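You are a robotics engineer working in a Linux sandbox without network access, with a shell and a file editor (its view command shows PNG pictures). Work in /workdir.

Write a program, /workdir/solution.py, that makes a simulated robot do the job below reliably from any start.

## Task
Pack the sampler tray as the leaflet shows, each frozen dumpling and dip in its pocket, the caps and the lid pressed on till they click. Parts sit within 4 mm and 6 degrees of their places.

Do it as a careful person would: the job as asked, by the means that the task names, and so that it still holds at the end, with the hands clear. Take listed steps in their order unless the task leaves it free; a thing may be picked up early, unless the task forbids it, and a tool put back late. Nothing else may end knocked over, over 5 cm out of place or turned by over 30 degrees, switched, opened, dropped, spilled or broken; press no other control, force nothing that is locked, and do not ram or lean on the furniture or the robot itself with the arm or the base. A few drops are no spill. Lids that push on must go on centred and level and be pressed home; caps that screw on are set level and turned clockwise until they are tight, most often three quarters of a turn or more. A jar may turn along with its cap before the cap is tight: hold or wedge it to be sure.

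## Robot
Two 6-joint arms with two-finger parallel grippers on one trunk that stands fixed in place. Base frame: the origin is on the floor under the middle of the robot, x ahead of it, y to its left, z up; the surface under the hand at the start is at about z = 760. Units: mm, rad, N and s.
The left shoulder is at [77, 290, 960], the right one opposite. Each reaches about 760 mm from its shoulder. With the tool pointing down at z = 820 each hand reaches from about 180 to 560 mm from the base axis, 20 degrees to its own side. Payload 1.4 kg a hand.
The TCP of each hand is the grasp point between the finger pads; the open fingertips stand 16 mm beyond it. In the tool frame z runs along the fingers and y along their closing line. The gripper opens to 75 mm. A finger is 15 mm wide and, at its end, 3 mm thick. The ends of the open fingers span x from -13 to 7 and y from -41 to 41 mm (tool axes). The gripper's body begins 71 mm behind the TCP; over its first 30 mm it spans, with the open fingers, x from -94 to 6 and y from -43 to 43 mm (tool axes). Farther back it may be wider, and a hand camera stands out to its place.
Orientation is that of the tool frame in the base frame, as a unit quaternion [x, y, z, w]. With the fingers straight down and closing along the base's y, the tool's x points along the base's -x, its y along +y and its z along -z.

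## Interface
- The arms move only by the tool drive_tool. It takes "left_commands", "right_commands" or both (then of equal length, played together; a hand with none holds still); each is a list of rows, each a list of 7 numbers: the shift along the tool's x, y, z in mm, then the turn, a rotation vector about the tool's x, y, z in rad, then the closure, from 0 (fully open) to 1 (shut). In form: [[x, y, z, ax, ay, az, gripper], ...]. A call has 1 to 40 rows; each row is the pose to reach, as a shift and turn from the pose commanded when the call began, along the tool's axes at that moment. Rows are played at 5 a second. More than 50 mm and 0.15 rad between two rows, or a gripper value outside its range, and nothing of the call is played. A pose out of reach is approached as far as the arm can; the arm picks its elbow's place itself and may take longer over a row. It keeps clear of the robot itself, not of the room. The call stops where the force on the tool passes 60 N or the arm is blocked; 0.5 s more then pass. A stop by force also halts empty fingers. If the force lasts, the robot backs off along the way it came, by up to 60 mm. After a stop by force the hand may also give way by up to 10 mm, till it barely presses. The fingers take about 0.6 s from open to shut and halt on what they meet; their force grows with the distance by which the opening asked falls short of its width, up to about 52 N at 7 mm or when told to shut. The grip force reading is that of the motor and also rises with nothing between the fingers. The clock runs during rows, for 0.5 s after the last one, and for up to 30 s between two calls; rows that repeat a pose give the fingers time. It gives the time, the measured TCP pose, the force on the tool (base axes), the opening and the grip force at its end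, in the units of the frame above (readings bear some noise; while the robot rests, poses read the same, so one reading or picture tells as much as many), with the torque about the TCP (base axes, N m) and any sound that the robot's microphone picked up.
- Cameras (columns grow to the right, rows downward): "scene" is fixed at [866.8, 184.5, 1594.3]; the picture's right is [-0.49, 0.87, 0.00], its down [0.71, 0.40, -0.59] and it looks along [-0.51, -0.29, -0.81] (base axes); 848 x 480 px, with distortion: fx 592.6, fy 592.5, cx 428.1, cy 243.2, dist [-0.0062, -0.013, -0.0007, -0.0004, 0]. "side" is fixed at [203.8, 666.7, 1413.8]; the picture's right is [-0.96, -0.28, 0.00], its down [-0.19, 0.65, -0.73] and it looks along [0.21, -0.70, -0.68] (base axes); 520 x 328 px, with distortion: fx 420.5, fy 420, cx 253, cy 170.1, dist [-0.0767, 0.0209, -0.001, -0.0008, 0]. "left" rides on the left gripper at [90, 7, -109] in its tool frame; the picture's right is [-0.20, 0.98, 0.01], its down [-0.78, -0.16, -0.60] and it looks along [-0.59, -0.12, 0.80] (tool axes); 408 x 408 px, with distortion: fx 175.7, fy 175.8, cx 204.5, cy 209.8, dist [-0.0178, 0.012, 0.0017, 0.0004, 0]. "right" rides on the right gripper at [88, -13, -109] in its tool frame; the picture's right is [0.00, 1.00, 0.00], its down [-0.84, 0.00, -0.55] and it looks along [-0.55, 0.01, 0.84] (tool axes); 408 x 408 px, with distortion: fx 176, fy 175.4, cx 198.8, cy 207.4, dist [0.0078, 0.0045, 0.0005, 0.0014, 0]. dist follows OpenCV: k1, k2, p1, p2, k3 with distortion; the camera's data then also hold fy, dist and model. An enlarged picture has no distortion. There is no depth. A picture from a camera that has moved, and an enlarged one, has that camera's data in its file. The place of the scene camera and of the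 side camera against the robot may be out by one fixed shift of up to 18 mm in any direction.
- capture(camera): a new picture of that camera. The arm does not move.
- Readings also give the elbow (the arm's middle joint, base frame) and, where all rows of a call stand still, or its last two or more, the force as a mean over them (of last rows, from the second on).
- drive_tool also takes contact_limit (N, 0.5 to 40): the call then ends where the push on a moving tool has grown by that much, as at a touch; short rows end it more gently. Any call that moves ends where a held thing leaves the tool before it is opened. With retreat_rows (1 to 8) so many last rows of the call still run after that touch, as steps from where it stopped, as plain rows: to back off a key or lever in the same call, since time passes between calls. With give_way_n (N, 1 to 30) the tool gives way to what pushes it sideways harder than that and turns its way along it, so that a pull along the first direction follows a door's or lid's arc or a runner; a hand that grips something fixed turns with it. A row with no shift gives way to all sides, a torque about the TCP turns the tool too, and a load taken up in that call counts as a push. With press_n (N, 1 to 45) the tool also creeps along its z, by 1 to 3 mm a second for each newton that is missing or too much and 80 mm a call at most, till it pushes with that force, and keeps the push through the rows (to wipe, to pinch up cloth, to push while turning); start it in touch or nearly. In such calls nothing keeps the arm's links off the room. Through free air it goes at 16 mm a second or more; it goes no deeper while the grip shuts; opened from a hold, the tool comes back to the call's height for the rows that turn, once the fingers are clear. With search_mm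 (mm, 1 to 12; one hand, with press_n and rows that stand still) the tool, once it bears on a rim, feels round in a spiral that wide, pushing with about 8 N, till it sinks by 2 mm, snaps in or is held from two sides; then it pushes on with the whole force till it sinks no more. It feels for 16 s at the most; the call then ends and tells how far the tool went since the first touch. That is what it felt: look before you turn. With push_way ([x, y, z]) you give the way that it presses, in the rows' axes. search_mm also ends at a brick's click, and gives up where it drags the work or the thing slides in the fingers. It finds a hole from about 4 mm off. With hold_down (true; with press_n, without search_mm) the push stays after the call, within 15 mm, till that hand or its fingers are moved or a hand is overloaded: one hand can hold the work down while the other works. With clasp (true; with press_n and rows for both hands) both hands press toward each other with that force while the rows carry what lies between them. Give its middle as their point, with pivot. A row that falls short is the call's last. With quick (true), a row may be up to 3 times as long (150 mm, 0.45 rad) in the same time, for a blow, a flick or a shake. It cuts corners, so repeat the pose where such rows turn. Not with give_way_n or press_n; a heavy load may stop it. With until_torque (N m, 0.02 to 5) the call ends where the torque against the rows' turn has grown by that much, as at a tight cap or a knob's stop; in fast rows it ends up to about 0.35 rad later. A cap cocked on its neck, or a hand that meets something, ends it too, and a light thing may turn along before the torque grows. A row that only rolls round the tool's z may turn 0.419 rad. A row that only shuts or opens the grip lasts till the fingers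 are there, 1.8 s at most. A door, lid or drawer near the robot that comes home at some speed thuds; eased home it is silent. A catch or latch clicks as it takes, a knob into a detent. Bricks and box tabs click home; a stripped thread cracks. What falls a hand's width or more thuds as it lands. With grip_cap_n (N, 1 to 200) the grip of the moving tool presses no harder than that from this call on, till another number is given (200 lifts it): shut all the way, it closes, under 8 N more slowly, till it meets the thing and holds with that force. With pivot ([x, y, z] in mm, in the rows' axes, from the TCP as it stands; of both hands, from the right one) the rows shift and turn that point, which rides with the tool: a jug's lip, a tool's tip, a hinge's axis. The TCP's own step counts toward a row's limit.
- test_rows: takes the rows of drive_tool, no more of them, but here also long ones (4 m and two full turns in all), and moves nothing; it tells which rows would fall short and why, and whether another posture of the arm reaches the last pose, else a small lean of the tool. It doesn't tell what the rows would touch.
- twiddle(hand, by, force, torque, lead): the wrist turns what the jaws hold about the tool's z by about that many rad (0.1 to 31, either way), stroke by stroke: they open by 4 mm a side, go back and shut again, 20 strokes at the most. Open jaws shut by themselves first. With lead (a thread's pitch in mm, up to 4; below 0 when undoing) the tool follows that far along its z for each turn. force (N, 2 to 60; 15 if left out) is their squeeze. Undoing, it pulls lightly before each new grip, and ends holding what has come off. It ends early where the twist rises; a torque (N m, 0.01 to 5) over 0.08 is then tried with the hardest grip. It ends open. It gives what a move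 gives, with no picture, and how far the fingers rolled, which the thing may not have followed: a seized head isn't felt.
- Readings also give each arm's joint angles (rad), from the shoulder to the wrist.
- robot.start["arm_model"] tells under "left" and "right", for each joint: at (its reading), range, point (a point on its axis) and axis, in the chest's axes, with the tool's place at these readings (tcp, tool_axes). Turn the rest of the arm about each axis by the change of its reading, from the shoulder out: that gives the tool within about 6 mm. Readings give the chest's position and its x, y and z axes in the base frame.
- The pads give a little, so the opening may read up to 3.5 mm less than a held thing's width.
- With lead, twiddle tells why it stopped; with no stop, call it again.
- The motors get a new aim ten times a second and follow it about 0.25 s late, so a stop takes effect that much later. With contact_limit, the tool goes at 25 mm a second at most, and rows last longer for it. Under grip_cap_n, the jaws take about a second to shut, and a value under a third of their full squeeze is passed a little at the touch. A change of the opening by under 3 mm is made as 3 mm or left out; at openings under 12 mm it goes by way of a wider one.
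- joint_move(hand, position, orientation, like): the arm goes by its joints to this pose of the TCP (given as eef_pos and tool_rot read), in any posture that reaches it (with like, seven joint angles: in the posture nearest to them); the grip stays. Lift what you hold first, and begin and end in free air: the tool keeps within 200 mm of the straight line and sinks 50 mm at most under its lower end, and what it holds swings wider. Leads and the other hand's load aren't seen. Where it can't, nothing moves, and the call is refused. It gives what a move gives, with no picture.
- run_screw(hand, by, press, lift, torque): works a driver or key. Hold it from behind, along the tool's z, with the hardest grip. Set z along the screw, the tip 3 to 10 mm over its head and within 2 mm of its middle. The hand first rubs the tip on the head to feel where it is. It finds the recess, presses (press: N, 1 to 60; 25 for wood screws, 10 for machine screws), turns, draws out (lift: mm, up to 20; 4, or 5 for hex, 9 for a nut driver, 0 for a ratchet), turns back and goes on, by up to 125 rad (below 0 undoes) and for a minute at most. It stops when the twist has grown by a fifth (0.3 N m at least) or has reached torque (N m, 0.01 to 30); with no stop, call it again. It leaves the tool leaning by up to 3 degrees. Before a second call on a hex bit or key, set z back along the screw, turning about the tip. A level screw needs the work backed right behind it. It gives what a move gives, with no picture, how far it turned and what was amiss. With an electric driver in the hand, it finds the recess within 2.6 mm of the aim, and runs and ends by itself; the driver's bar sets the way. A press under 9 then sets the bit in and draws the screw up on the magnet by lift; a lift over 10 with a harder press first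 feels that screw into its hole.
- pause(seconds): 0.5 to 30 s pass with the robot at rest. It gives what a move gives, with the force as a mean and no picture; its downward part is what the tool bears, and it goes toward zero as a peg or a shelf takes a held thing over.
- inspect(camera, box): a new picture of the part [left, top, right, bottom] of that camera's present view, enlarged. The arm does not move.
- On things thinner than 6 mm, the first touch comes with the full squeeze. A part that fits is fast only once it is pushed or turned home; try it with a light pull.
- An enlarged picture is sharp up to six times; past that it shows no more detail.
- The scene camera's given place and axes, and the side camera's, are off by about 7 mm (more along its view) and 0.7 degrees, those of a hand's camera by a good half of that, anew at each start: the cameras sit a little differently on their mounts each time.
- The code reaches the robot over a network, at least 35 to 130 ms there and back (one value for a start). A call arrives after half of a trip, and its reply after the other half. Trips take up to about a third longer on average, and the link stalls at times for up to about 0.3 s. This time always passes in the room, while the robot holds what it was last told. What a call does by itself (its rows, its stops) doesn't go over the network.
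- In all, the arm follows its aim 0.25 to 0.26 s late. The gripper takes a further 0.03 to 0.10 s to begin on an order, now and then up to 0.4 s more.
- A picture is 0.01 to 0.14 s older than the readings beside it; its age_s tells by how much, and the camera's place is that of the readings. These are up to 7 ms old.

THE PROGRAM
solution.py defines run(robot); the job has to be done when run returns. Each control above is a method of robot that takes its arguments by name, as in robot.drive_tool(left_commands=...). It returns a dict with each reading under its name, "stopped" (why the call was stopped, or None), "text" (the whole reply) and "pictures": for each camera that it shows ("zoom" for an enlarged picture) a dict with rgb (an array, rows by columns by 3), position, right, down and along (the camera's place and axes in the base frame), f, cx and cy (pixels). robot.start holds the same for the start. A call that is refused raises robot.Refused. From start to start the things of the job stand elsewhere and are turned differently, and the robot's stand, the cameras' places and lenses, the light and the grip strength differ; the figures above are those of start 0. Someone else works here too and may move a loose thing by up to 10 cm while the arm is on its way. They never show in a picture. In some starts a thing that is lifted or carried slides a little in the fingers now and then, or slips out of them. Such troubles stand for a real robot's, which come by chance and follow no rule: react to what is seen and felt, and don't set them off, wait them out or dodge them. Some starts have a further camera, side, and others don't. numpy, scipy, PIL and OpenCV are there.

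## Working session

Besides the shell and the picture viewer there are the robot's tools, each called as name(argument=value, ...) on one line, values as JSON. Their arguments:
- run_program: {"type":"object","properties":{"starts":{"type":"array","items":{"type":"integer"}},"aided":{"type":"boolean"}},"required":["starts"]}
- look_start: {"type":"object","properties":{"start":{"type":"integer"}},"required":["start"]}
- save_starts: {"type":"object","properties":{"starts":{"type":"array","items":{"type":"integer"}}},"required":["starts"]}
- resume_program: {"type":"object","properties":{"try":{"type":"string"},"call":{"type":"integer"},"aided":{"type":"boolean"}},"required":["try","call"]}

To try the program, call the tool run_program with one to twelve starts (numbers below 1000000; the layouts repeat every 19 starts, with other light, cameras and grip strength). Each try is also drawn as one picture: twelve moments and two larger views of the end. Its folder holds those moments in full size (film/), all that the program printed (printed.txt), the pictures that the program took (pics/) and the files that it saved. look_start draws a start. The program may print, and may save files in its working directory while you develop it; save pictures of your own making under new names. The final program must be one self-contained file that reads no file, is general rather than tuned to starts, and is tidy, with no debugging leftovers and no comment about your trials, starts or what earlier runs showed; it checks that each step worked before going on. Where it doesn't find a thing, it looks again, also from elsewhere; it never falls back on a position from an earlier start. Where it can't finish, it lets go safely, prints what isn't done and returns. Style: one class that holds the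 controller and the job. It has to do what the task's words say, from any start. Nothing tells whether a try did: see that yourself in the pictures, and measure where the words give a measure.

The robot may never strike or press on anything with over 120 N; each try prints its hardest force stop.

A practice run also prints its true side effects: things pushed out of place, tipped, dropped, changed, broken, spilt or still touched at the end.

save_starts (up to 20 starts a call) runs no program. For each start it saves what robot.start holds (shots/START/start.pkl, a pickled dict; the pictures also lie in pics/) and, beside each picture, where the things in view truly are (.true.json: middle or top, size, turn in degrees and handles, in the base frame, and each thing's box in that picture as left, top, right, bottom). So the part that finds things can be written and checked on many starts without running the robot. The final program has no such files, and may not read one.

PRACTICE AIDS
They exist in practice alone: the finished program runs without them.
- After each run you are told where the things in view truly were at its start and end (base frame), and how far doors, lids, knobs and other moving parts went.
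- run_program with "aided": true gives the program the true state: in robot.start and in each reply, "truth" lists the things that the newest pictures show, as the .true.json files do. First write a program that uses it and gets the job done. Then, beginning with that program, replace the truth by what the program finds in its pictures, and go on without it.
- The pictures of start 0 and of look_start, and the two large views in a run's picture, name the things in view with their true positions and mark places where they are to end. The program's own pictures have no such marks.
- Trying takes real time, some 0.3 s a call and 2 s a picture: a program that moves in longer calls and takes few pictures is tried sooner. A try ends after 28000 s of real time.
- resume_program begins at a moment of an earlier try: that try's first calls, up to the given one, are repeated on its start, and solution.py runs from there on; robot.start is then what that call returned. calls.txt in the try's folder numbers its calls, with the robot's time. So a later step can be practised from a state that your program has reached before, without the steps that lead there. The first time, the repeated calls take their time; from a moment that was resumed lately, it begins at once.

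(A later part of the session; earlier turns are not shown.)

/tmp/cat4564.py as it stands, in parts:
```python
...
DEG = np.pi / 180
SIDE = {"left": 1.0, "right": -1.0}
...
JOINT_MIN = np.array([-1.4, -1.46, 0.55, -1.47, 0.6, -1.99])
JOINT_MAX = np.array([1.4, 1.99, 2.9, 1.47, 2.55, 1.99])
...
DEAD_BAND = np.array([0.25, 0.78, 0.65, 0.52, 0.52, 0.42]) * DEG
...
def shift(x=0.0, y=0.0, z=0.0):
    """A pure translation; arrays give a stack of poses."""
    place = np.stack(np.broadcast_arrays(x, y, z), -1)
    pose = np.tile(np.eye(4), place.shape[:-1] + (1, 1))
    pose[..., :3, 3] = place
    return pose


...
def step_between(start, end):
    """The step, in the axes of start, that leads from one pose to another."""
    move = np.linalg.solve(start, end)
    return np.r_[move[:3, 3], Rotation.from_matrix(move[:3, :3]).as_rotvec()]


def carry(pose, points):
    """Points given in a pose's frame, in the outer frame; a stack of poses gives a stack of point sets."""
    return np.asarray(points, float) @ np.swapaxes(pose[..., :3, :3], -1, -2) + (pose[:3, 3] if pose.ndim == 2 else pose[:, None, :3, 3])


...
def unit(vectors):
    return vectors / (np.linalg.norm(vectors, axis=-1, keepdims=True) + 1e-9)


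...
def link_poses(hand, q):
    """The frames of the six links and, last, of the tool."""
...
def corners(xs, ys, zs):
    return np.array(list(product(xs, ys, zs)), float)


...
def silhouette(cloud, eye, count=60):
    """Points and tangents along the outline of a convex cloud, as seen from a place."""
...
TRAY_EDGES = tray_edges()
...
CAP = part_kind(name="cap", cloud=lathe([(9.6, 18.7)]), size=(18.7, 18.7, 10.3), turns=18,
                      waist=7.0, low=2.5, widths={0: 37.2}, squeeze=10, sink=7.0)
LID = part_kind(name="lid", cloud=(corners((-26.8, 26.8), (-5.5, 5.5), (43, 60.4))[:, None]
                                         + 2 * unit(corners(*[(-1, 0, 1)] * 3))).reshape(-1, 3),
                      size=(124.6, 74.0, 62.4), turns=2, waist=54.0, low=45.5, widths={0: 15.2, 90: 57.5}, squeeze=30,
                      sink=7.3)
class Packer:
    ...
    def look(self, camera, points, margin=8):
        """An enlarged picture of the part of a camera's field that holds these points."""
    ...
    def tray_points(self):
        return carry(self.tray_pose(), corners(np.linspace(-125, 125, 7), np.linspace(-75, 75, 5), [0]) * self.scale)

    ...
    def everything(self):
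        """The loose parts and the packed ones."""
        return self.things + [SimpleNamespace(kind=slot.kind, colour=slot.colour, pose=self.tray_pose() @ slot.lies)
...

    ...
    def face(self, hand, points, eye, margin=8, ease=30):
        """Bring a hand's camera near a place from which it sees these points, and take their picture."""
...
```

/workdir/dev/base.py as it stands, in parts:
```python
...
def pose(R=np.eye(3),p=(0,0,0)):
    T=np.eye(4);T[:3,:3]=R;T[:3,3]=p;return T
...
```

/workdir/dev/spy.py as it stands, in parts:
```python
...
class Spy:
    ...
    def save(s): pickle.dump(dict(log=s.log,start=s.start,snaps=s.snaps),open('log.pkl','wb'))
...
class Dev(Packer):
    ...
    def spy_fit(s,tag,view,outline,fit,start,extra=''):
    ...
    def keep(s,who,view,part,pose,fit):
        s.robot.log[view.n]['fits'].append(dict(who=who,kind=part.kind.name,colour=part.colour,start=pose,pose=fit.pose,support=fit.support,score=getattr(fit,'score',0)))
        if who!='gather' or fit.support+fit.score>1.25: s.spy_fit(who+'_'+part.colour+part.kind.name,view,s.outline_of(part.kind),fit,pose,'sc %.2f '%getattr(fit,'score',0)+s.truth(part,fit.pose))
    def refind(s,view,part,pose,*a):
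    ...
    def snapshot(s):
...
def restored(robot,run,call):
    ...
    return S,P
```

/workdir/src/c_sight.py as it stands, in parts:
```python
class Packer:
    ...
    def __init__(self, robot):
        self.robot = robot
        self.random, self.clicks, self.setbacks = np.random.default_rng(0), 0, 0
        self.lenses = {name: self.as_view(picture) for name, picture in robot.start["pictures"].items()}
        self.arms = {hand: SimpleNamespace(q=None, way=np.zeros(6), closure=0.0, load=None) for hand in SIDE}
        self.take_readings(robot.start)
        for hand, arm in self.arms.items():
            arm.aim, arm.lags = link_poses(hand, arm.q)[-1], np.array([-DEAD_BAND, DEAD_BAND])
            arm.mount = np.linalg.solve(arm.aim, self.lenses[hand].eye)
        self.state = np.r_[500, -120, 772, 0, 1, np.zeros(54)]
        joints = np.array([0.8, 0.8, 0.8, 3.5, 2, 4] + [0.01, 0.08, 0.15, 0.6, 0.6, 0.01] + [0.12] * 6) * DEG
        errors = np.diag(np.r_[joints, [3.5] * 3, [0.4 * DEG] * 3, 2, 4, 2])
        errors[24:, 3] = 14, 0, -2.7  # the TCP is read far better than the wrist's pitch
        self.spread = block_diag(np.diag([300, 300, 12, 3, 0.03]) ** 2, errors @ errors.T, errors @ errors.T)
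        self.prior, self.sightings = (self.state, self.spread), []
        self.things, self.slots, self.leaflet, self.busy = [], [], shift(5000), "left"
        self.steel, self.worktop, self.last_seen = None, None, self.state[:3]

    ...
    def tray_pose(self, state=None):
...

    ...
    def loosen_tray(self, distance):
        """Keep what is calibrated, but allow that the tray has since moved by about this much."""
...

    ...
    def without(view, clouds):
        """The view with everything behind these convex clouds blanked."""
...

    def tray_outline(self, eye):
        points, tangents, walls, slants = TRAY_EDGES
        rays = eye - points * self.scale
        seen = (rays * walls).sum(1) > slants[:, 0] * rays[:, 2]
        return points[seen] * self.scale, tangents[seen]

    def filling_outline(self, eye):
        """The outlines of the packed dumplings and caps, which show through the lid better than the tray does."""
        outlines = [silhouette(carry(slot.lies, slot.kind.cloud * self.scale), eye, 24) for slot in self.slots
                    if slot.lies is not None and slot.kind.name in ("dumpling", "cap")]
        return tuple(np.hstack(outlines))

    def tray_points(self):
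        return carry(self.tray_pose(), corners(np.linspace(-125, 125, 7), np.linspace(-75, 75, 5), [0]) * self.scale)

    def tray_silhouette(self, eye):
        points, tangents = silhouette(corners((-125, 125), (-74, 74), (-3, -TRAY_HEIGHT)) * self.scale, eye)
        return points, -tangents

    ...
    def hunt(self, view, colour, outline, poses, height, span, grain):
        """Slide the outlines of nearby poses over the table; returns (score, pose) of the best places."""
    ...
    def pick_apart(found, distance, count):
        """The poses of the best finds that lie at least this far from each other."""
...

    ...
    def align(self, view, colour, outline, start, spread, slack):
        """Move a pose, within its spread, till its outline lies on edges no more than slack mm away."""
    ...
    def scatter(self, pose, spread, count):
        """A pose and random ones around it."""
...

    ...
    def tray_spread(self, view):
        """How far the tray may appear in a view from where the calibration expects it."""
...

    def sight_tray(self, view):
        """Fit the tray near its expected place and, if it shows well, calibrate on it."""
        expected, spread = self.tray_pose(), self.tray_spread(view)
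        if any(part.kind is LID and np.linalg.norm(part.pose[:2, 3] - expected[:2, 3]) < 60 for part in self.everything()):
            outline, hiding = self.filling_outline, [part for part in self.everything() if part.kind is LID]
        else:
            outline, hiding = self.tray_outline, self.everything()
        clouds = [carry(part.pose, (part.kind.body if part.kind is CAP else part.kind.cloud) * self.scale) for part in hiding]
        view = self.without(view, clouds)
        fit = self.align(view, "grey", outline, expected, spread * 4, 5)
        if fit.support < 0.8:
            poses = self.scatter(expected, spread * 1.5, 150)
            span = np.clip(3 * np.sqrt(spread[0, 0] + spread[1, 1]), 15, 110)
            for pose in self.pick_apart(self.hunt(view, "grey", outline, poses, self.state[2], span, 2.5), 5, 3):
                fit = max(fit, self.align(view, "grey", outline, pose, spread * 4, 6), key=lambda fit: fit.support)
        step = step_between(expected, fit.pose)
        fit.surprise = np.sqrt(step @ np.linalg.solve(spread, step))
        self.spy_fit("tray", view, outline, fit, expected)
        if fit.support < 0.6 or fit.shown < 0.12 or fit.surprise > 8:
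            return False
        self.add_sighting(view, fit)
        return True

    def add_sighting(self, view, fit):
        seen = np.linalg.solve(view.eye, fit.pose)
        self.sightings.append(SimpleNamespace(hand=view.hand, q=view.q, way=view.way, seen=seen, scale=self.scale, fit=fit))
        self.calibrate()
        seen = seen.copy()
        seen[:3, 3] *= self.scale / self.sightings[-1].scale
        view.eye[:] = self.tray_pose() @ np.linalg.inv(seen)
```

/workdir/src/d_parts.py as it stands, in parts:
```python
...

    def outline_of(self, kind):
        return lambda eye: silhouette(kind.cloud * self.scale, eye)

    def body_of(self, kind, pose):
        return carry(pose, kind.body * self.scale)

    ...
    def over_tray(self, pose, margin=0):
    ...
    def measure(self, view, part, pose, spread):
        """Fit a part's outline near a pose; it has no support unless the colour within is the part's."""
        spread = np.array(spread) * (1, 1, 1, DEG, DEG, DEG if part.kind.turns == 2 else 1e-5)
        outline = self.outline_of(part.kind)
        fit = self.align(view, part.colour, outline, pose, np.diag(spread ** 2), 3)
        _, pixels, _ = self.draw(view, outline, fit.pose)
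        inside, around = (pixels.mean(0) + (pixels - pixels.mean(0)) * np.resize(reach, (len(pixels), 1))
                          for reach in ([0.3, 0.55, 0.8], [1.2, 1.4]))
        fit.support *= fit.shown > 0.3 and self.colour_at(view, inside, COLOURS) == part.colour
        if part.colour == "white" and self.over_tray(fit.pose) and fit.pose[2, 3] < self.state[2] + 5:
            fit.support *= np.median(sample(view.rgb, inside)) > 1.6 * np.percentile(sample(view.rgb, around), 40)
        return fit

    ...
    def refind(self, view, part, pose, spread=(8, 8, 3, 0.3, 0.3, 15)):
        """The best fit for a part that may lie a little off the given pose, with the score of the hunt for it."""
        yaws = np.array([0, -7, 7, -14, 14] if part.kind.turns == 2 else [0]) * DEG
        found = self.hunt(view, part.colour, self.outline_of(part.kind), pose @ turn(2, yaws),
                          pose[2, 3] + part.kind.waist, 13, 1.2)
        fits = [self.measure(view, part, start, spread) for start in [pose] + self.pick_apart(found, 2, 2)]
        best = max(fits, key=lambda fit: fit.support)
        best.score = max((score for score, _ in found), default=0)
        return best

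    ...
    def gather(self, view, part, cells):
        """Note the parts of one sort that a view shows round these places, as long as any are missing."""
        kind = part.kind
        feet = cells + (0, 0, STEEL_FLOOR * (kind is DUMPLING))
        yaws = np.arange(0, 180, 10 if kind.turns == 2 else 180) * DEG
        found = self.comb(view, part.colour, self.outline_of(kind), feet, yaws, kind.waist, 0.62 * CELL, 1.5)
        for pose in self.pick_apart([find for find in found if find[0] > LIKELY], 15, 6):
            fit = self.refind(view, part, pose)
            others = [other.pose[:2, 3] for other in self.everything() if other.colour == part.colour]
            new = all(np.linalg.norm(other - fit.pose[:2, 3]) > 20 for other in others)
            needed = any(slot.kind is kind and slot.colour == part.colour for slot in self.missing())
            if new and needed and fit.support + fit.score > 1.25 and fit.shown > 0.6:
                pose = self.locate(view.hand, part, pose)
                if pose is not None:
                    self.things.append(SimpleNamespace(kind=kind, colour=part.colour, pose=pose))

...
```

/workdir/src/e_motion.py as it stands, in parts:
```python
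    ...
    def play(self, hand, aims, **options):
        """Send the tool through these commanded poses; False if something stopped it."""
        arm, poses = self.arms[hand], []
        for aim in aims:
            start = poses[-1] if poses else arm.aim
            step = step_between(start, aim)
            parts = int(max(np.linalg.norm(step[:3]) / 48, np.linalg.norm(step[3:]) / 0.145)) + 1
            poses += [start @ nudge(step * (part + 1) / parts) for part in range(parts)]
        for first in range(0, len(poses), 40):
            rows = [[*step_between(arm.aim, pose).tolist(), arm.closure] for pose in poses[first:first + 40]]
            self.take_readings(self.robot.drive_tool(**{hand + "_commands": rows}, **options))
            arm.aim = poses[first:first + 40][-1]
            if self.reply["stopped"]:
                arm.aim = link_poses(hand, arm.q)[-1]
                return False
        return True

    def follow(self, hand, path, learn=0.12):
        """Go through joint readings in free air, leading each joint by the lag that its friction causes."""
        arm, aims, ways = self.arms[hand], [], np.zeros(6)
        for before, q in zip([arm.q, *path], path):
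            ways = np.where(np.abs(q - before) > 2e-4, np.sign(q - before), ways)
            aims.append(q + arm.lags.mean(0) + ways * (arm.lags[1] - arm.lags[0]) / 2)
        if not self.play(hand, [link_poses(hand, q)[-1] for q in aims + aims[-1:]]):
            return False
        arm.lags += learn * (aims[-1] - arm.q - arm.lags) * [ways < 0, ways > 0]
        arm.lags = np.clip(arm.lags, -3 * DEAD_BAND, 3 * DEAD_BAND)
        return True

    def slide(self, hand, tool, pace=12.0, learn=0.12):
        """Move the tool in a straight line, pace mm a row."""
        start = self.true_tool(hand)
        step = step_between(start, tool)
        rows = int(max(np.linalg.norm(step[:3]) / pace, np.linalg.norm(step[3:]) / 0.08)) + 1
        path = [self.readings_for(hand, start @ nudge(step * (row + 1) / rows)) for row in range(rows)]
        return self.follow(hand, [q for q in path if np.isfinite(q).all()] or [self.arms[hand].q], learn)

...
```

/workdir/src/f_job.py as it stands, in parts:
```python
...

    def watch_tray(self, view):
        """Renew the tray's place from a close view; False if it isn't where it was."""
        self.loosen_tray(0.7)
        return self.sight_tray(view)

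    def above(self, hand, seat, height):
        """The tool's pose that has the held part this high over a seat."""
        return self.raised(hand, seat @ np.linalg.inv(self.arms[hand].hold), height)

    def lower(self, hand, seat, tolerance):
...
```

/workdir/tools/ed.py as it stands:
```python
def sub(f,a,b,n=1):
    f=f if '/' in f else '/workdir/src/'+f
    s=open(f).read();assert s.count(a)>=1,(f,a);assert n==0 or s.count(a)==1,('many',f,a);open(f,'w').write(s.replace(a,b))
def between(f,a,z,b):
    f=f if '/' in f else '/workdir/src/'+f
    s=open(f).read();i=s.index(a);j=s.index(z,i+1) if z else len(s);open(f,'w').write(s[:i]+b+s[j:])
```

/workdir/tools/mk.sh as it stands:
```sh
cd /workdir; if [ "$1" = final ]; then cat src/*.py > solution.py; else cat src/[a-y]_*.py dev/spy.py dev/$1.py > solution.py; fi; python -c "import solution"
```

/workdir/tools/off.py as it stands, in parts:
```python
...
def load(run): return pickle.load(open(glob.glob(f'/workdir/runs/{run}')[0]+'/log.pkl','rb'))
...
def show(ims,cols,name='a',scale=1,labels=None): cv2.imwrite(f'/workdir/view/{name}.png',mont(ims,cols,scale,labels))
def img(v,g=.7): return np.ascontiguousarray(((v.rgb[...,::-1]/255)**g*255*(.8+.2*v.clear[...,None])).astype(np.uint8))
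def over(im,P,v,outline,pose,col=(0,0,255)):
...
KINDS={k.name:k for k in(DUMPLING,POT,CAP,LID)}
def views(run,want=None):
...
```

View /workdir/view/a.png

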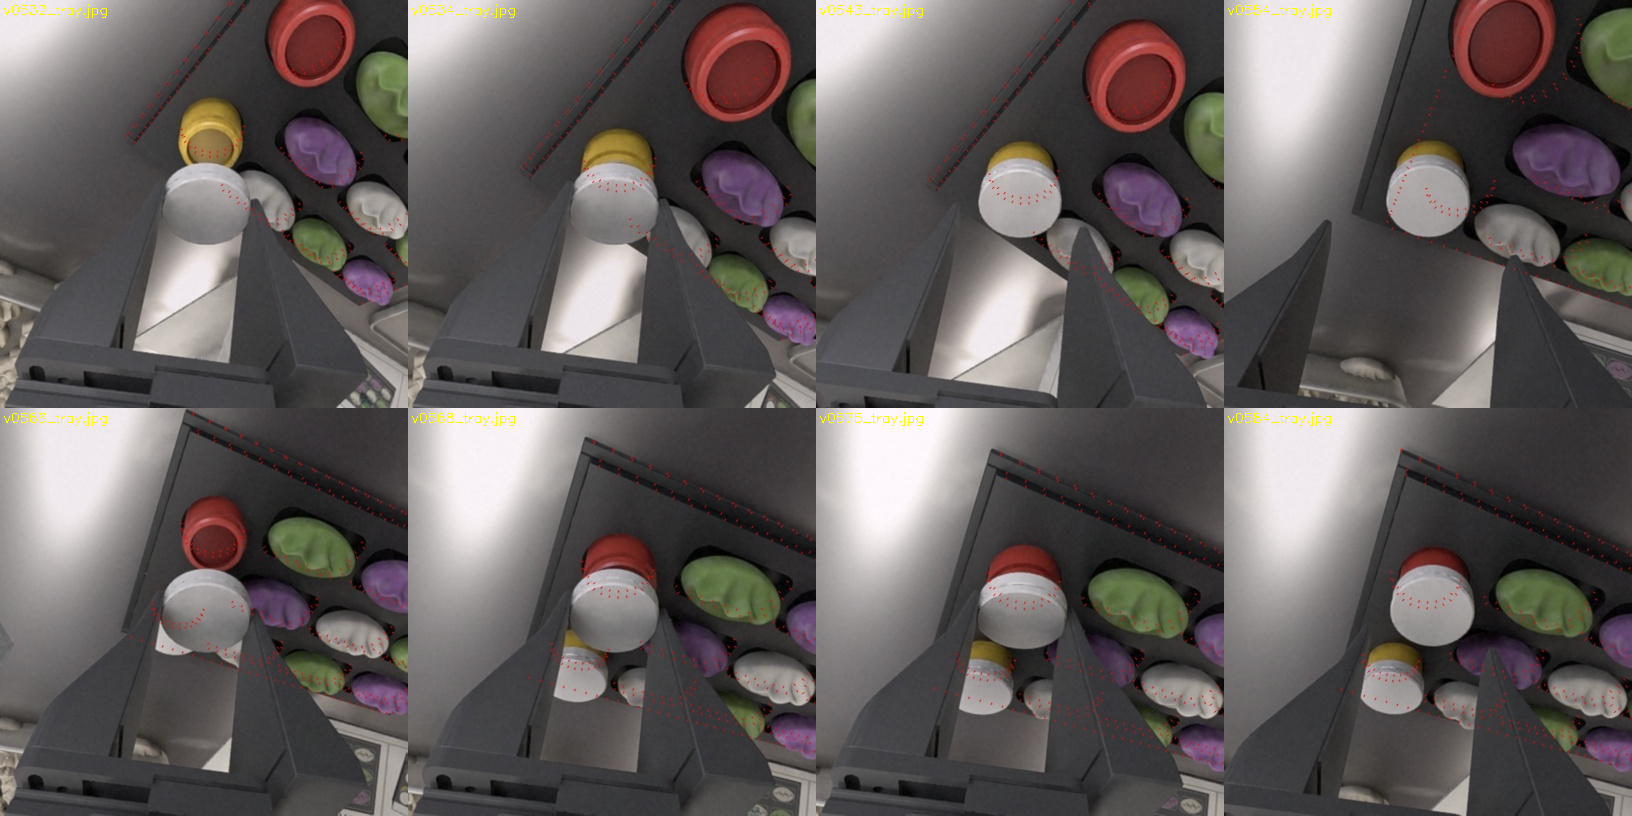

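```bash
cd /workdir && python tools/calls.py 014_start55 268 278 | cut -c1-170;  python tools/calls.py 014_start55 459 469 | cut -c1-170; awk '{n=substr($2,2)+0} (n>=266&&n<=278)||(n>=457&&n<=469)' runs/014_start55/notes.txt | cut -c1-170;  cd runs/014_start55; python - <<'E'
import sys;sys.path.insert(0,"/workdir/tools")
from off import *
fs=sorted(glob.glob('v02[67]*_tray.jpg')+glob.glob('v04[56]*_tray.jpg'));print(fs);show([cv2.imread(f) for f in fs][-8:],3,'a',1,[f for f in fs][-8:])
E
```

```text
268 l 14 [392.3 -11.1 842.2] [ 42.2  41.3  78.8  47.9  80.8 -32. ] [-1.9  1.8  0. ] 26.2 cmd [-253.7 -103.1   -0.5] 1.0
269 pic [396.13 -40.64 774.06  -1.35] [([395.0, -38.0, 769.0], -77.0)]
270 l 5 [389.9 -16.2 796.8] [ 41.9  43.5  86.3  35.6  78.6 -31.3] [ 0.3 -0.6  0.6] 26.2 cmd [  1.1  -6.7 -47. ] 1.0
271 pic [395.94 -41.31 774.11  -1.35] [([395.0, -38.0, 769.0], -77.0)]
272 l 2 [390.4 -17.3 797.5] [ 42.   43.4  86.3  35.3  78.6 -31.3] [ 0.9 -1.3  0.7] 26.2 cmd [ 1.8 -2.8  1. ] 1.0
273 l 4 [390.5 -18.2 790.5] [ 41.9  44.1  87.   33.7  78.3 -31.2] [-0.4 -0.4  0.8] 26.2 cmd [ -1.4   2.  -11.7] 1.0
274 l 3 [391.7 -19.5 791.2] [ 41.9  44.2  86.7  33.8  78.1 -31.4] [-1.6  1.7  0. ] 26.2 cmd [ 4.4 -3.8  2.1] 1.0
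275 l 4 [391.7 -19.2 790.8] [ 41.9  44.3  86.7  33.8  78.2 -31.3] [-0.7  0.6  2.5] 26.2 cmd [-2.4  5.5 -7.2] 1.0
276 l 3 [391.7 -19.6 790.7] [ 41.9  44.3  86.7  33.7  78.2 -31.1] [-1.   1.7  1.7] 39.4 cmd [0. 0. 0.] 0.48
277 l 5 [391.5 -20.4 831.2] [ 42.1  40.7  83.   41.1  78.1 -31.2] [ 2.6 -1.8 -1. ] 39.3 cmd [-0.  -3.9 64.8] 0.48
278 pic [395.96 -41.19 774.01  -1.34] [([402.0, -37.0, 769.0], -78.0)]
459 pic [416.59 -36.02 774.5   -1.41] [([417.0, -34.0, 769.0], -80.0)]
460 l 2 [367.3 -19.1 803.9] [ 51.4  50.4  73.   53.   99.3 -26.3] [-1.   1.6  0.3] 27.0 cmd [ 3.3 -4.9  6.1] 1.0
461 l 2 [368.4 -18.6 803.6] [ 51.4  50.5  73.   52.8  99.8 -26.1] [-2.2  1.4 -0.3] 27.0 cmd [-2.   2.1 -4.8] 1.0
462 l 2 [368.1 -18.9 803.7] [ 51.4  50.4  73.   52.8  99.6 -26.1] [-0.3  0.7 -0.8] 27.0 cmd [-1.9 -2.2  4.7] 1.0
463 l 2 [368.2 -18.9 803.8] [ 51.4  50.4  73.   52.8  99.6 -26.1] [ 1.   0.6 -0.4] 27.0 cmd [0.8 0.9 0.7] 1.0
464 l 2 [367.7 -18.5 803.6] [ 51.4  50.4  73.   52.9  99.6 -25.9] [-0.2  0.4 -1.5] 27.0 cmd [-0.3  0.3  0.1] 1.0
465 l 4 [367.9 -18.6 795.6] [ 51.5  52.2  71.8  53.4  99.7 -26.1] [-0.4  1.2 -0.5] 27.0 cmd [  0.9  -1.8 -12.4] 1.0
466 l 2 [368.4 -18.6 793.9] [ 51.4  52.2  72.1  52.8  99.8 -26. ] [ 0.3 -1.7  1.4] 27.0 cmd [-0.1  5.1 -6.6] 1.0
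467 l 3 [369.9 -18.  793.1] [ 51.4  52.2  72.5  52.2 100.3 -26. ] [-0.4 -0.7 -0.6] 39.0 cmd [0. 0. 0.] 0.48
468 l 5 [369.8 -18.1 832.1] [ 51.4  49.   68.9  58.9 100.3 -26.1] [-0.8 -0.1  0. ] 39.0 cmd [ 1.  -6.6 57.7] 0.48
469 pic [417.35 -36.1  774.5   -1.41] [([412.0, -34.0, 769.0], -80.0)]
378 #267     held_whitedumpling sup 0.64 shown 0.60 sur 1.2 [ 0.   0.9  0.2  0.2 -0.6 -1.1] sc 0.00 fit-true [ 2.9  0.8 -4.3] yaw 0 tilt 1
378 #267     measure_load_whitedumpling sup 0.74 shown 0.58 sur 2.8 [-7.8  2.9  5.2  1.2  7.  -1.1] sc 0.27 fit-true [-4.7  3.3  0.7] yaw 1 tilt 1
382 #269     tray sup 0.93 shown 0.46 sur 1.6 [ 0.8 -0.7 -0.1 -0.2  0.  -0.1] 
382 #269     held_whitedumpling sup 0.64 shown 0.60 sur 1.0 [-1.1  0.6  0.2  0.  -0.6 -0.1] sc 0.00 fit-true [-0.2 -2.8 -3. ] yaw 0 tilt 1
382 #269     measure_load_whitedumpling sup 0.86 shown 0.58 sur 1.6 [-5.8  1.5  3.4  0.4  3.7 -0.7] sc 0.52 fit-true [-0.5  2.   0.3] yaw -0 tilt 1
384 #271     tray sup 0.94 shown 0.47 sur 1.8 [-0.2 -0.2 -0.7 -0.2  0.   0.2] 
384 #271     held_whitedumpling sup 0.91 shown 0.57 sur 0.3 [-0.2  0.1  0.1  0.1  0.2  0.2] sc 0.00 fit-true [-0.8  1.5  0.6] yaw -0 tilt 2
385 #272     settle 1 [-0.  -0.1 -1.  -0.3  0.1  0.2] 
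386 #273 lower 0 [ 0.74 -0.06  3.52  0.27 -0.29 -0.04] [-0.4, -0.4, 0.8] 26.2
388 #274 lower 2 [ 2.24  0.69  4.12  0.28 -0.52 -0.25] [-1.6, 1.7, 0.0] 26.2
389 #275 lower 5 [ 1.93  0.79  3.74  0.26 -0.43 -0.09] [-0.7, 0.6, 2.5] 26.2
392 #278     tray sup 0.90 shown 0.61 sur 7.5 [ 0.9  6.5  0.9  0.3 -0.1 -0.9] 
392 #278     check_slot_whitedumpling sup 1.00 shown 1.00 sur 0.6 [-0.3 -0.7  0.  -0.   0.3  3.5] sc 1.13 fit-true [0.3 2.3 0.3] yaw -0 tilt 0
392 #278 check white dumpling 1.0 [-0.32 -0.66  0.04 -0.05  0.3   3.48]
392 #278 STEP 2 white dumpling
392 #278 MOVE left [389. 350. 763.] yaw 0 lean 6 pitch 12 cost 1.5 to slot
608 #457     tray sup 0.93 shown 0.23 sur 3.0 [ 0.9  2.1  1.2  0.1 -0.2 -0. ] 
608 #457     held_purpledumpling sup 0.89 shown 0.60 sur 0.3 [-0.2 -0.1 -0.   0.1  0.2 -0.3] sc 0.00 fit-true [-0.2  0.5  0.1] yaw -1 tilt 1
610 #459     tray sup 0.90 shown 0.20 sur 2.3 [ 0.7  1.3  0.8  0.  -0.2  0. ] 
610 #459     held_purpledumpling sup 1.00 shown 0.60 sur 0.9 [ 0.1 -0.   0.3 -0.1 -0.7 -0. ] sc 0.00 fit-true [-0.2 -0.2 -0.4] yaw -1 tilt 1
615 #464     settle 5 [-0.  -0.1 -0.  -0.3 -0.8 -0.3] 
616 #465 lower 0 [ 0.14  0.14  1.5  -0.07  0.07 -0.04] [-0.4, 1.2, -0.5] 27.0
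617 #466 lower 2 [ 0.24  0.65 -0.22  0.09 -0.07  0.09] [0.3, -1.7, 1.4] 27.0
620 #469     tray sup 0.75 shown 0.26 sur 5.8 [ 0.7 -4.6  0.8 -0.2 -0.2  0.3] 
620 #469     check_slot_purpledumpling sup 0.93 shown 0.93 sur 0.6 [-1.   1.3  0.1 -0.  -0.3 -0.5] sc 0.74 fit-true [-1.3  1.1  0.4] yaw -1 tilt 0
620 #469 check purple dumpling 0.93 [-0.96  1.33  0.14 -0.03 -0.28 -0.51]
620 #469 STEP 9 yellow pot
620 #469 MOVE right [252.  40. 765.] yaw -0 lean 0 pitch 12 cost 0.1 to slot
['v0269_tray.jpg', 'v0271_tray.jpg', 'v0278_tray.jpg', 'v0457_tray.jpg', 'v0459_tray.jpg', 'v0469_tray.jpg']
```

```bash
cd /workdir && rm -rf /tmp/src_v2 && cp -r src /tmp/src_v2
cat > /tmp/e1.py <<'E'
import sys;sys.path.insert(0,'/workdir/tools')
from ed import *
sub('c_sight.py','[], [], shift(5000), "left"','[], [], shift(5000), "right"')
between('c_sight.py','    def tray_outline','    def tray_points','''    def tray_outline(self, eye):
        """The tray's edges and the outlines of the packed parts, as far as they don't hide each other."""
        points, tangents, walls, slants = TRAY_EDGES
        rays = eye - points * self.scale
        facing = ((rays * walls).sum(1) > slants[:, 0] * rays[:, 2]) & (not self.covered())
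        rings = [silhouette(carry(slot.lies, slot.kind.cloud * self.scale), eye, 24) for slot in self.slots
                 if slot.lies is not None and slot.kind is not LID]
        points, tangents = np.hstack([(points[facing] * self.scale, tangents[facing])] + rings)
        covers = np.r_[np.zeros(facing.sum()), np.full(24 * len(rings), -1)]
        for ring, along in rings:
            covers += ((points - eye) @ unit(np.cross(ring - eye, along)).T).max(1) < 1.5
        return points[covers < 1], tangents[covers < 1]

    def covered(self):
        """Whether the clear lid is over the tray; the packed parts show through it, the tray's edges hardly."""
        return any(part.kind is LID and np.linalg.norm(part.pose[:2, 3] - self.state[:2]) < 60 for part in self.everything())

''')
between('c_sight.py','    def sight_tray','    def add_sighting','''    def sight_tray(self, view):
        """Fit the tray near its expected place and, if it shows well, calibrate on it."""
        def fit_from(pose):
            fit = self.align(view, "grey", self.tray_outline, pose, spread * 4, 5)
            step = step_between(expected, fit.pose)
            fit.surprise = np.sqrt(step @ np.linalg.solve(spread, step))
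            return fit

        expected, spread = self.tray_pose(), self.tray_spread(view)
        view = self.without(view, [carry(thing.pose, (CAP.body if thing.kind is CAP else thing.kind.cloud) * self.scale)
                                   for thing in self.things])
        fits = [fit_from(expected)]
        if fits[0].support < 0.8:
            span = np.clip(3 * np.sqrt(spread[0, 0] + spread[1, 1]), 15, 110)
            found = self.hunt(view, "grey", self.tray_outline, self.scatter(expected, spread * 1.5, 150), self.state[2], span, 2.5)
            fits += [fit_from(pose) for pose in self.pick_apart(found, 5, 3)]
        fit = max(fits, key=lambda fit: fit.support - 0.005 * fit.surprise)
        self.spy_fit("tray", view, self.tray_outline, fit, expected)
        if fit.support < 0.6 or fit.shown < 0.12 or fit.surprise > 6:
            return False
        self.add_sighting(view, fit)
        return True

''')
between('e_motion.py','            if self.reply["stopped"]:','        for before, q in zip','''            if self.reply["stopped"] or "out of reach" in self.reply["text"]:
                arm.aim = link_poses(hand, arm.q + DEAD_BAND * arm.way * (not self.reply["stopped"]))[-1]
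                return False
        return True

    def follow(self, hand, path, learn=0.12):
        """Go through joint readings in free air, leading each joint by the lag that its friction causes."""
        arm, aims, ways = self.arms[hand], [], np.zeros(6)
        path = [np.clip(q, JOINT_MIN - 0.12, JOINT_MAX + 0.07) for q in path if np.isfinite(q).all()] or [arm.q]
''')
sub('e_motion.py','''        return self.follow(hand, [q for q in path if np.isfinite(q).all()] or [self.arms[hand].q], learn)''','''        return self.follow(hand, path, learn)''')
between('f_job.py','    def watch_tray','    def above','''    def watch_tray(self, view):
        """Renew the tray's place from a close view; False if it isn't about where it was."""
        for doubt in (0.7, 7):
            self.loosen_tray(doubt)
            if self.sight_tray(view):
                return True
        return False

''')
E
python /tmp/e1.py; python - <<'E'
import pickle
s=pickle.load(open('/workdir/shots/0/start.pkl','rb'))
m=s['arm_model']['left'];print(type(m), m.keys() if isinstance(m,dict) else '');
for h in ('left','right'):
    print([j['range'] for j in s['arm_model'][h]['joints']])
E
```

```text
<class 'dict'> dict_keys(['at', 'range', 'point', 'axis', 'slides', 'tcp', 'tool_axes'])Traceback (most recent call last):
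  File "<stdin>", line 5, in <module>
KeyError: 'joints'
```

```bash
cd /workdir && python - <<'E'
import pickle
s=pickle.load(open('/workdir/shots/0/start.pkl','rb'))
for h in ('left','right'): print(s['arm_model'][h]['range'])
E
cat > tools/t_tray.py <<'E'
from off import *
run=sys.argv[1];a=int(sys.argv[2]);ims=[];lab=[]
N=sorted(int(os.path.basename(f)[1:5]) for f in glob.glob(f'/workdir/runs/{run}/v*_tray.jpg'))
for P,e,v in views(run,lambda n,e:n in N and n>a):
    k=max(k for k in P.L['snaps'] if k<v.n);S=pickle.loads(P.L['snaps'][k])
    P.slots,P.things,P.spread=S['slots'],[],S['spread']
    for t in P.slots: t.kind=KINDS[t.kind.name]
    for f in e['fits'][:1]: P.things=[SimpleNamespace(kind=KINDS[f['kind']],pose=f['start'])]
    def spy(tag,view,outline,fit,exp): P.f=fit;P.im=over(img(view),P,view,outline,fit.pose)
    P.spy_fit=spy;t0=time.time();ok=P.watch_tray(v);f=P.f
    T=[t for t in e['truth'] if 'black' in t['name']][0]
    print(v.n,ok,'sup %.2f shown %.2f sur %.1f'%(f.support,f.shown,f.surprise),(P.state[:2]-T['centre'][:2]).round(1),P.state[2].round(1),(P.state[3]/DEG).round(1),T['yaw'],'%.1fs'%(time.time()-t0));ims.append(P.im);lab.append(str(v.n))
show(ims[-8:],4,'a',1,lab[-8:])
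E
python tools/t_tray.py 014_start55 330
```

```text
[[-2.58309, 3.01942], [-1.53589, 2.05949], [0.0, 0.0], [0.03491, 3.05433], [-1.53589, 1.53589], [0.03491, 3.10669], [-2.05949, 2.05949]]
[[-2.58309, 3.01942], [-1.53589, 2.05949], [0.0, 0.0], [0.03491, 3.05433], [-1.53589, 1.53589], [0.03491, 3.10669], [-2.05949, 2.05949]]
334 True sup 0.91 shown 0.59 sur 1.5 [-1.6 -2.7] 774.3 -78.6 -78.0 0.1s
336 True sup 0.83 shown 0.56 sur 2.0 [-1.5 -3.2] 774.3 -78.7 -78.0 0.0s
344 True sup 0.91 shown 0.64 sur 4.4 [-2.5 -2.4] 774.2 -79.4 -79.0 0.0s
359 True sup 0.82 shown 0.42 sur 1.1 [-1.5 -2.9] 774.4 -79.3 -79.0 0.0s
361 True sup 0.85 shown 0.35 sur 2.4 [-1.3 -3.1] 774.5 -79.1 -79.0 0.0s
366 True sup 0.84 shown 0.43 sur 1.7 [-0.8 -2.4] 774.3 -79.1 -79.0 0.0s
379 True sup 0.87 shown 0.63 sur 1.7 [-0.7 -1.9] 774.5 -79.4 -79.0 0.1s
381 True sup 0.77 shown 0.53 sur 2.1 [-0.8 -2.3] 774.4 -79.6 -79.0 0.3s
391 True sup 0.80 shown 0.63 sur 3.4 [-0.1 -1.7] 774.5 -81.0 -81.0 0.4s
402 True sup 0.74 shown 0.47 sur 1.9 [-1.  -2.1] 774.4 -80.6 -81.0 0.3s
404 True sup 0.66 shown 0.39 sur 2.3 [-0.2 -1.7] 774.4 -80.6 -81.0 0.3s
414 True sup 0.65 shown 0.39 sur 2.9 [-0.1 -1.9] 774.3 -80.5 -81.0 0.3s
426 True sup 0.63 shown 0.38 sur 3.3 [-0.1 -2.1] 774.4 -80.6 -81.0 0.3s
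435 True sup 0.67 shown 0.39 sur 2.8 [-0.4 -2.5] 774.4 -80.7 -81.0 0.4s
445 True sup 0.73 shown 0.47 sur 3.2 [-2.1 -2.3] 774.4 -80.3 -80.0 0.3s
457 True sup 0.67 shown 0.63 sur 4.0 [-0.3 -2.9] 774.5 -80.3 -80.0 0.4s
459 False sup 0.57 shown 0.55 sur 1.0 [-0.4 -2. ] 774.5 -80.5 -80.0 0.8s
469 True sup 0.70 shown 0.68 sur 4.1 [ 1.7 -3.4] 774.5 -80.1 -80.0 0.4s
486 True sup 0.68 shown 0.62 sur 3.1 [ 1.3 -1.7] 774.2 -79.9 -80.0 0.4s
488 True sup 0.63 shown 0.52 sur 1.7 [ 1.1 -2.4] 774.1 -79.9 -80.0 0.4s
492 False sup 0.60 shown 0.61 sur 2.4 [ 1.1 -2.6] 774.3 -79.9 -80.0 0.9s
508 True sup 0.66 shown 0.60 sur 3.5 [ 1. -1.] 774.0 -79.9 -80.0 0.4s
510 True sup 0.61 shown 0.46 sur 2.8 [ 0.4 -1.6] 773.7 -79.9 -80.0 0.4s
521 True sup 0.61 shown 0.68 sur 2.9 [ 0.6 -1.3] 773.8 -79.9 -80.0 0.4s
532 False sup 0.58 shown 0.62 sur 5.4 [ 0.2 -2.1] 774.1 -80.0 -80.0 1.0s
534 False sup 0.60 shown 0.51 sur 4.5 [ 0.4 -2.3] 774.2 -80.0 -80.0 1.0s
543 False sup 0.58 shown 0.56 sur 4.5 [ 0.8 -2.7] 774.2 -80.0 -80.0 1.0s
554 False sup 0.46 shown 0.44 sur 5.3 [ 0.7 -2.8] 774.2 -80.1 -80.0 1.0s
566 False sup 0.52 shown 0.53 sur 4.5 [ 0.7 -2.8] 774.2 -80.1 -80.0 1.1s
568 False sup 0.53 shown 0.46 sur 3.2 [ 0.6 -2.8] 774.2 -80.0 -80.0 1.1s
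575 False sup 0.53 shown 0.45 sur 2.7 [ 0.1 -2.5] 774.2 -80.0 -80.0 1.0s
584 False sup 0.52 shown 0.50 sur 3.2 [-0.1 -2.7] 774.2 -80.1 -80.0 1.1s
```

View /workdir/view/a.png

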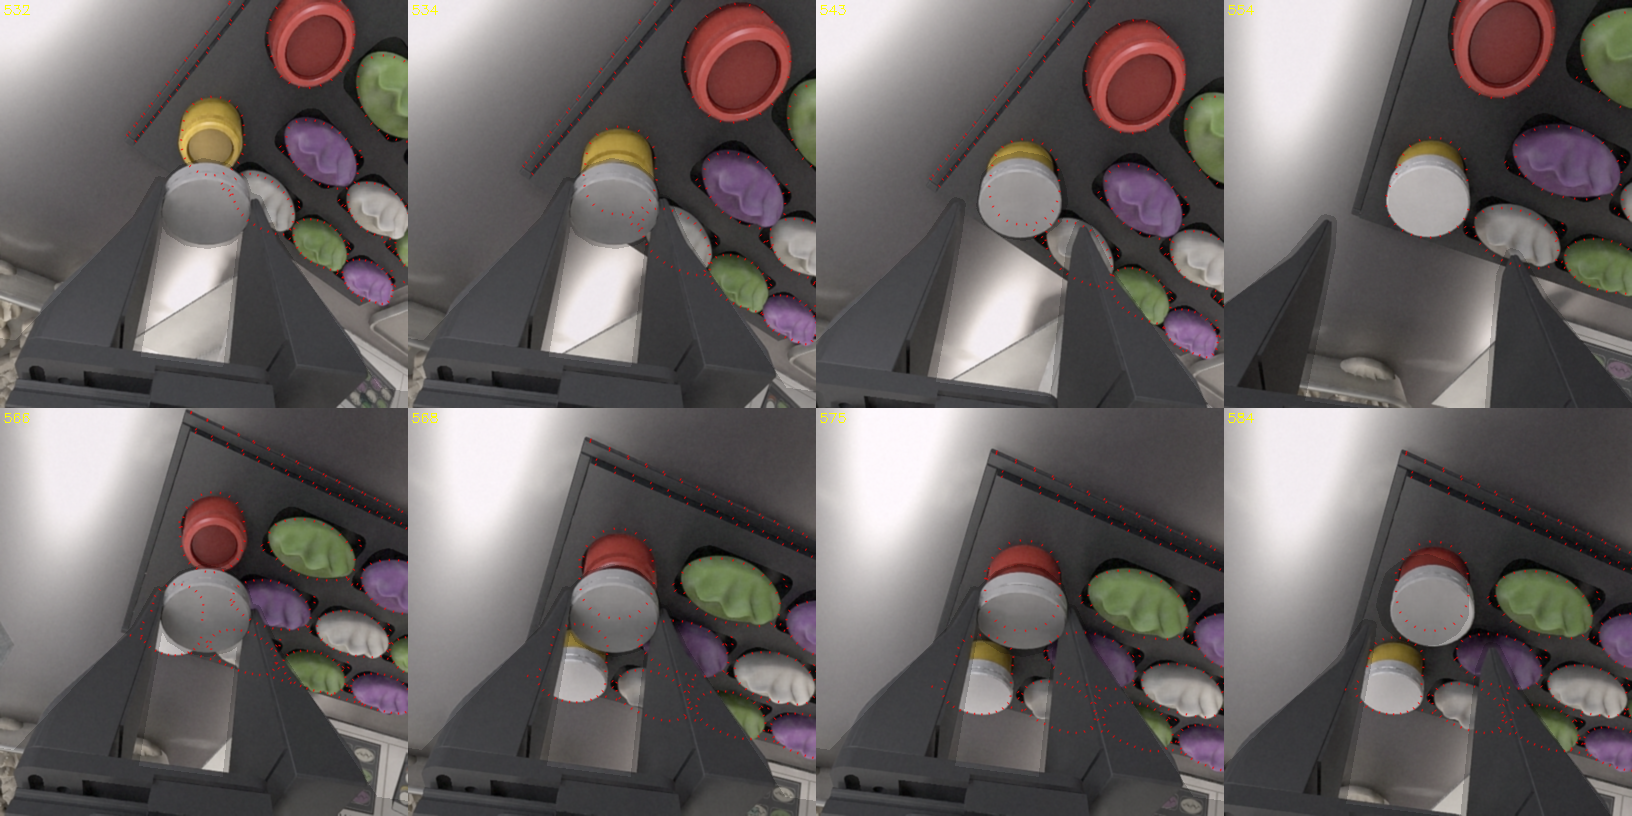

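```bash
cd /workdir && cat > /tmp/e1.py <<'E'
import sys;sys.path.insert(0,'/workdir/tools')
from ed import *
between('d_parts.py','    def outline_of','    def body_of','''    def outline_of(self, kind, pose):
        """The outline of a part, less what is sunk into the tray at this pose."""
        sunk = (self.state[2] - 1 - pose[2, 3]) * self.over_tray(pose)
        cloud = np.maximum(kind.cloud * self.scale, (-np.inf, -np.inf, sunk))
        return lambda eye, count=60: silhouette(cloud, eye, count)

''')
sub('d_parts.py','outline = self.outline_of(part.kind)','outline = self.outline_of(part.kind, pose)')
sub('d_parts.py','self.outline_of(part.kind), pose @','self.outline_of(part.kind, pose), pose @')
sub('d_parts.py','self.outline_of(kind), feet','self.outline_of(kind, shift()), feet')
sub('/workdir/dev/spy.py','s.outline_of(part.kind)','s.outline_of(part.kind,pose)')
E
python /tmp/e1.py
cat > tools/t_cons.py <<'E'
from off import *
run=sys.argv[1];R={}
N=sorted(int(os.path.basename(f)[1:5]) for f in glob.glob(f'/workdir/runs/{run}/v*_tray.jpg'))
for P,e,v in views(run,lambda n,e:n in N and n>170 and n not in(554,584)):
    ks=[k for k in P.L['snaps'] if k<v.n]
    if not ks: continue
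    S=pickle.loads(P.L['snaps'][max(ks)]);nx=[x for x in P.L['log'][v.n:] if x['kind']=='pic']
    if not nx: break
    P.state=nx[0]['state']
    for i,t in enumerate(S['slots']):
        t.kind=KINDS[t.kind.name]
        if t.lies is None: continue
        seat=P.seat(t);f=P.measure(v,t,P.tray_pose()@t.lies,(2,2,.01,.01,.01,4));g=P.measure(v,t,f.pose,(2,2,3,.01,.01,4))
        if f.support>.7 and f.shown>.9:
            d=np.linalg.solve(seat,v.eye)[:3,3];R.setdefault((i,t.colour),[]).append(np.r_[v.n,f.support,(step_between(seat,f.pose)/[1,1,1,1,1,DEG])[[0,1,5]],step_between(seat,g.pose)[2],d[:2]/d[2]])
for k,r in R.items():
    r=np.array(r);print(k,len(r),'mean',r[:,1:6].mean(0),'sd',r[:,2:6].std(0))
    if k[0] in map(int,sys.argv[2:]): print(r)
E
python tools/t_cons.py 014_start55 3 9 10
```

```text
(1, 'white') 9 mean [ 0.9   1.59 -0.85  3.29  0.26] sd [1.89 0.95 0.63 0.37]
(2, 'white') 4 mean [ 0.95 -0.46  1.08  0.64  0.6 ] sd [0.24 0.16 0.22 0.27]
(4, 'green') 4 mean [ 0.87  1.76 -0.82  0.38 -0.07] sd [1.53 0.54 0.52 0.41]
(0, 'white') 8 mean [ 0.9  -2.71 -1.59 -3.26  0.04] sd [1.39 0.37 0.47 0.32]
(5, 'green') 9 mean [ 0.88  2.13  0.25 -0.47 -0.2 ] sd [1.58 0.88 0.28 0.43]
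(3, 'green') 4 mean [ 0.88  2.19 -1.9  -0.86 -0.19] sd [1.71 0.38 0.35 0.26]
[[457.     0.92   0.5   -2.35  -0.63  -0.02  -0.43  -0.54]
 [469.     0.87   0.46  -2.06  -0.83   0.01  -0.46  -0.54]
 [492.     0.82   4.    -1.32  -1.43  -0.63   1.46  -0.23]
 [532.     0.92   3.8   -1.88  -0.54  -0.12   0.98  -0.47]]
(8, 'purple') 1 mean [0.88 2.38 2.47 0.02 0.08] sd [0. 0. 0. 0.]
(9, 'yellow') 4 mean [ 0.77  0.55  0.18 -0.    0.61] sd [0.11 0.29 0.   0.72]
[[508.     0.73   0.53   0.    -0.     1.39   0.59  -0.49]
 [510.     0.75   0.46   0.38  -0.     0.5    0.8   -0.64]
 [521.     0.78   0.48   0.54  -0.    -0.5    0.67  -0.54]
 [532.     0.82   0.73  -0.19  -0.     1.06   0.34  -0.4 ]]
(6, 'purple') 2 mean [ 0.8   1.65 -1.94  3.26  0.17] sd [0.19 0.04 0.17 0.1 ]
(7, 'purple') 3 mean [ 0.9   3.87 -1.77  2.51 -0.86] sd [0.07 0.06 0.19 0.08]
(10, 'red') 3 mean [ 0.74 -0.6  -0.52 -0.    1.38] sd [0.19 0.15 0.   1.16]
[[534.     0.73  -0.47  -0.49  -0.     2.12   0.41  -0.07]
 [543.     0.73  -0.45  -0.36  -0.     2.29   0.38  -0.06]
 [566.     0.75  -0.87  -0.72  -0.    -0.26   0.16  -0.47]]
```

```bash
cd /workdir && cat > dev/x5.py <<'E'
def run(robot):
    S,P=restored(robot,'014_start55',521)
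    try:
        S.log=S.log[-3:];S.snaps={}
        for hand in('right','left'):
            for k in range(13):
                eye=P.state[:3]+P.random.uniform((-200,-130,110),(60,260,220))*(1,SIDE[hand],1)
                S.tag='wide';P.face(hand,P.tray_points(),eye,15,ease=-10)
                S.tag='zoom'
                for x in(-70,70): P.look(hand,carry(P.tray_pose(),corners((x-50,x+50),(-60,60),(0,25))))
    except Exception: print(traceback.format_exc())
    finally: P.snapshot();S.save()
E
sh tools/mk.sh x5; head -3 runs/014_start55/calls.txt; sed -n 520,523p runs/014_start55/calls.txt | cut -c1-150; cat tools/t_shape.py
```

```text
1 2.8 s drive_tool
2 2.9 s inspect
3 6.3 s drive_tool
520 681.1 s drive_tool
521 681.2 s inspect
522 684.5 s drive_tool
523 684.6 s inspect
from off import *
def lathe(rings,n=32,e=2):
    t=np.arange(n)*2*np.pi/n;c,s=np.cos(t),np.sin(t);c,s=np.sign(c)*abs(c)**(2/e),np.sign(s)*abs(s)**(2/e)
    return np.vstack([np.c_[a*c,b*s,np.full(n,z)] for z,a,b in rings])
def dump(A,B,z0,pl,pa,pb,H,e):
    R=[(z0*(1-u),A*(1-u**pl)**(1/pl),B*(1-u**pl)**(1/pl)) for u in np.sin(np.linspace(1.45,0,8))]
    R+=[(z0+(H-z0)*u,A*(1-u**2)**(1/pa),B*(1-u**2)**(1/pb)) for u in np.sin(np.linspace(.2,1.45,8))]
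    return lathe(R,32,e)
def pot(r0,z0,r1,r2,r3,H): return lathe([(0,r0,r0),(z0,r1,r1),(20,r2,r2),(H-1.3,r3,r3),(H,r3-1.3,r3-1.3)],48)
def cap(r,H): return lathe([(H,r,r)],48)
def lid(a,b,z0,H,r): return (corners((r-a,a-r),(r-b,b-r),(z0+r,H-r))[:,None]+r*unit(corners(*[(-1,0,1)]*3))).reshape(-1,3)
K={'dumpling':(dump,[26.2,13.6,14,2.6,2.1,1,30.3,1.9]),'pot':(pot,[15,2,16.7,16.7,15.5,27.3]),'cap':(cap,[18,10.2]),'lid':(lid,[25,7,42,62.4,2])}
O={k:[] for k in K};ims=[]
for run in '20 22 24 27 28 29 31 32 34 37'.split():
    P,V,T=calibrated(run);V=[v for v in V if v.hand]
    for t in T:
        k=t['name'].split()[-1]
        if k not in K: continue
        col={'cap':'grey','lid':'teal'}.get(k) or [c for c in COLOURS if c in t['name']][0];cl=K[k][0](*K[k][1])*P.scale;ol=lambda eye:silhouette(cl,eye);obs=[]
        for v in V:
            res=v.f/np.linalg.norm(t['pose'][:3,3]-v.eye[:3,3])
            if res<(.9 if k=="dumpling" else .7): continue
            f=P.align(v,col,ol,t['pose'],np.diag([3,3,1,.01,.01,.03])**2,4)
            if f.shown<.9 or f.support<.45: continue
            X,px,n=P.draw(v,ol,f.pose);e,w=P.trace(v,col,px,n,3);obs.append((v,e,n,w,res));c=crop(v,carry(f.pose,cl),200);ims.append((k,res,over(img(c,.9),P,c,ol,f.pose),"%.2f"%f.support))
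        if len(obs)>=2: O[k].append([t['pose'],P.scale,[(SimpleNamespace(eye=v.eye,f=v.f,centre=v.centre),e,n,w,r) for v,e,n,w,r in obs]])
for k,(fn,g) in K.items():
    g=np.array(g,float);g0=g.copy();sg=np.where(g<3,.5,2.)
    def res(o,cl,d):
        out=[]
        for i,(v,e,n,w,r) in enumerate(o[2]):
            T=o[0]@nudge([d[0],d[1],0,0,0,d[2]/30]);out.append((((project(v,carry(T,cl*o[1]))+d[3+2*i:5+2*i]*r)@n.T).max(0)-(e*n).sum(1))*w/r/.3)
        return np.concatenate(out+[d[3:]/.4,d[:3]/5])
    D=[np.zeros(3+2*len(o[2])) for o in O[k]]
    for it in range(6):
        cl=fn(*g);dcl=[fn(*(g+1e-2*e)) for e in np.eye(len(g))];A=np.diag(1/sg**2);b=(g-g0)/sg**2;R=[]
        for o,d in zip(O[k],D):
            r=res(o,cl,d);w=1/np.sqrt(1+r**2);J=slopes(lambda x:res(o,cl,x),d,1e-2)*w[:,None];Jg=np.array([(res(o,c,d)-r)/1e-2*w for c in dcl]).T
            d-=np.linalg.lstsq(J,r*w,rcond=None)[0];Jg-=J@np.linalg.lstsq(J,Jg,rcond=None)[0];A+=Jg.T@Jg;b+=Jg.T@(r*w);R.append(r)
        g-=np.linalg.solve(A,b)
    print(k,len(O[k]),sum(len(o[2]) for o in O[k]),g,np.sqrt(np.diag(np.linalg.inv(A))),np.percentile(np.abs(np.concatenate(R))*.3,(50,80,95)))
I=sum([sorted([i for i in ims if i[0]==k],key=lambda i:-i[1])[:n] for k,n in(('dumpling',32),('lid',8),('pot',4),('cap',4))],[])
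show([i[2] for i in I],8,'a',1,[i[3] for i in I])
```

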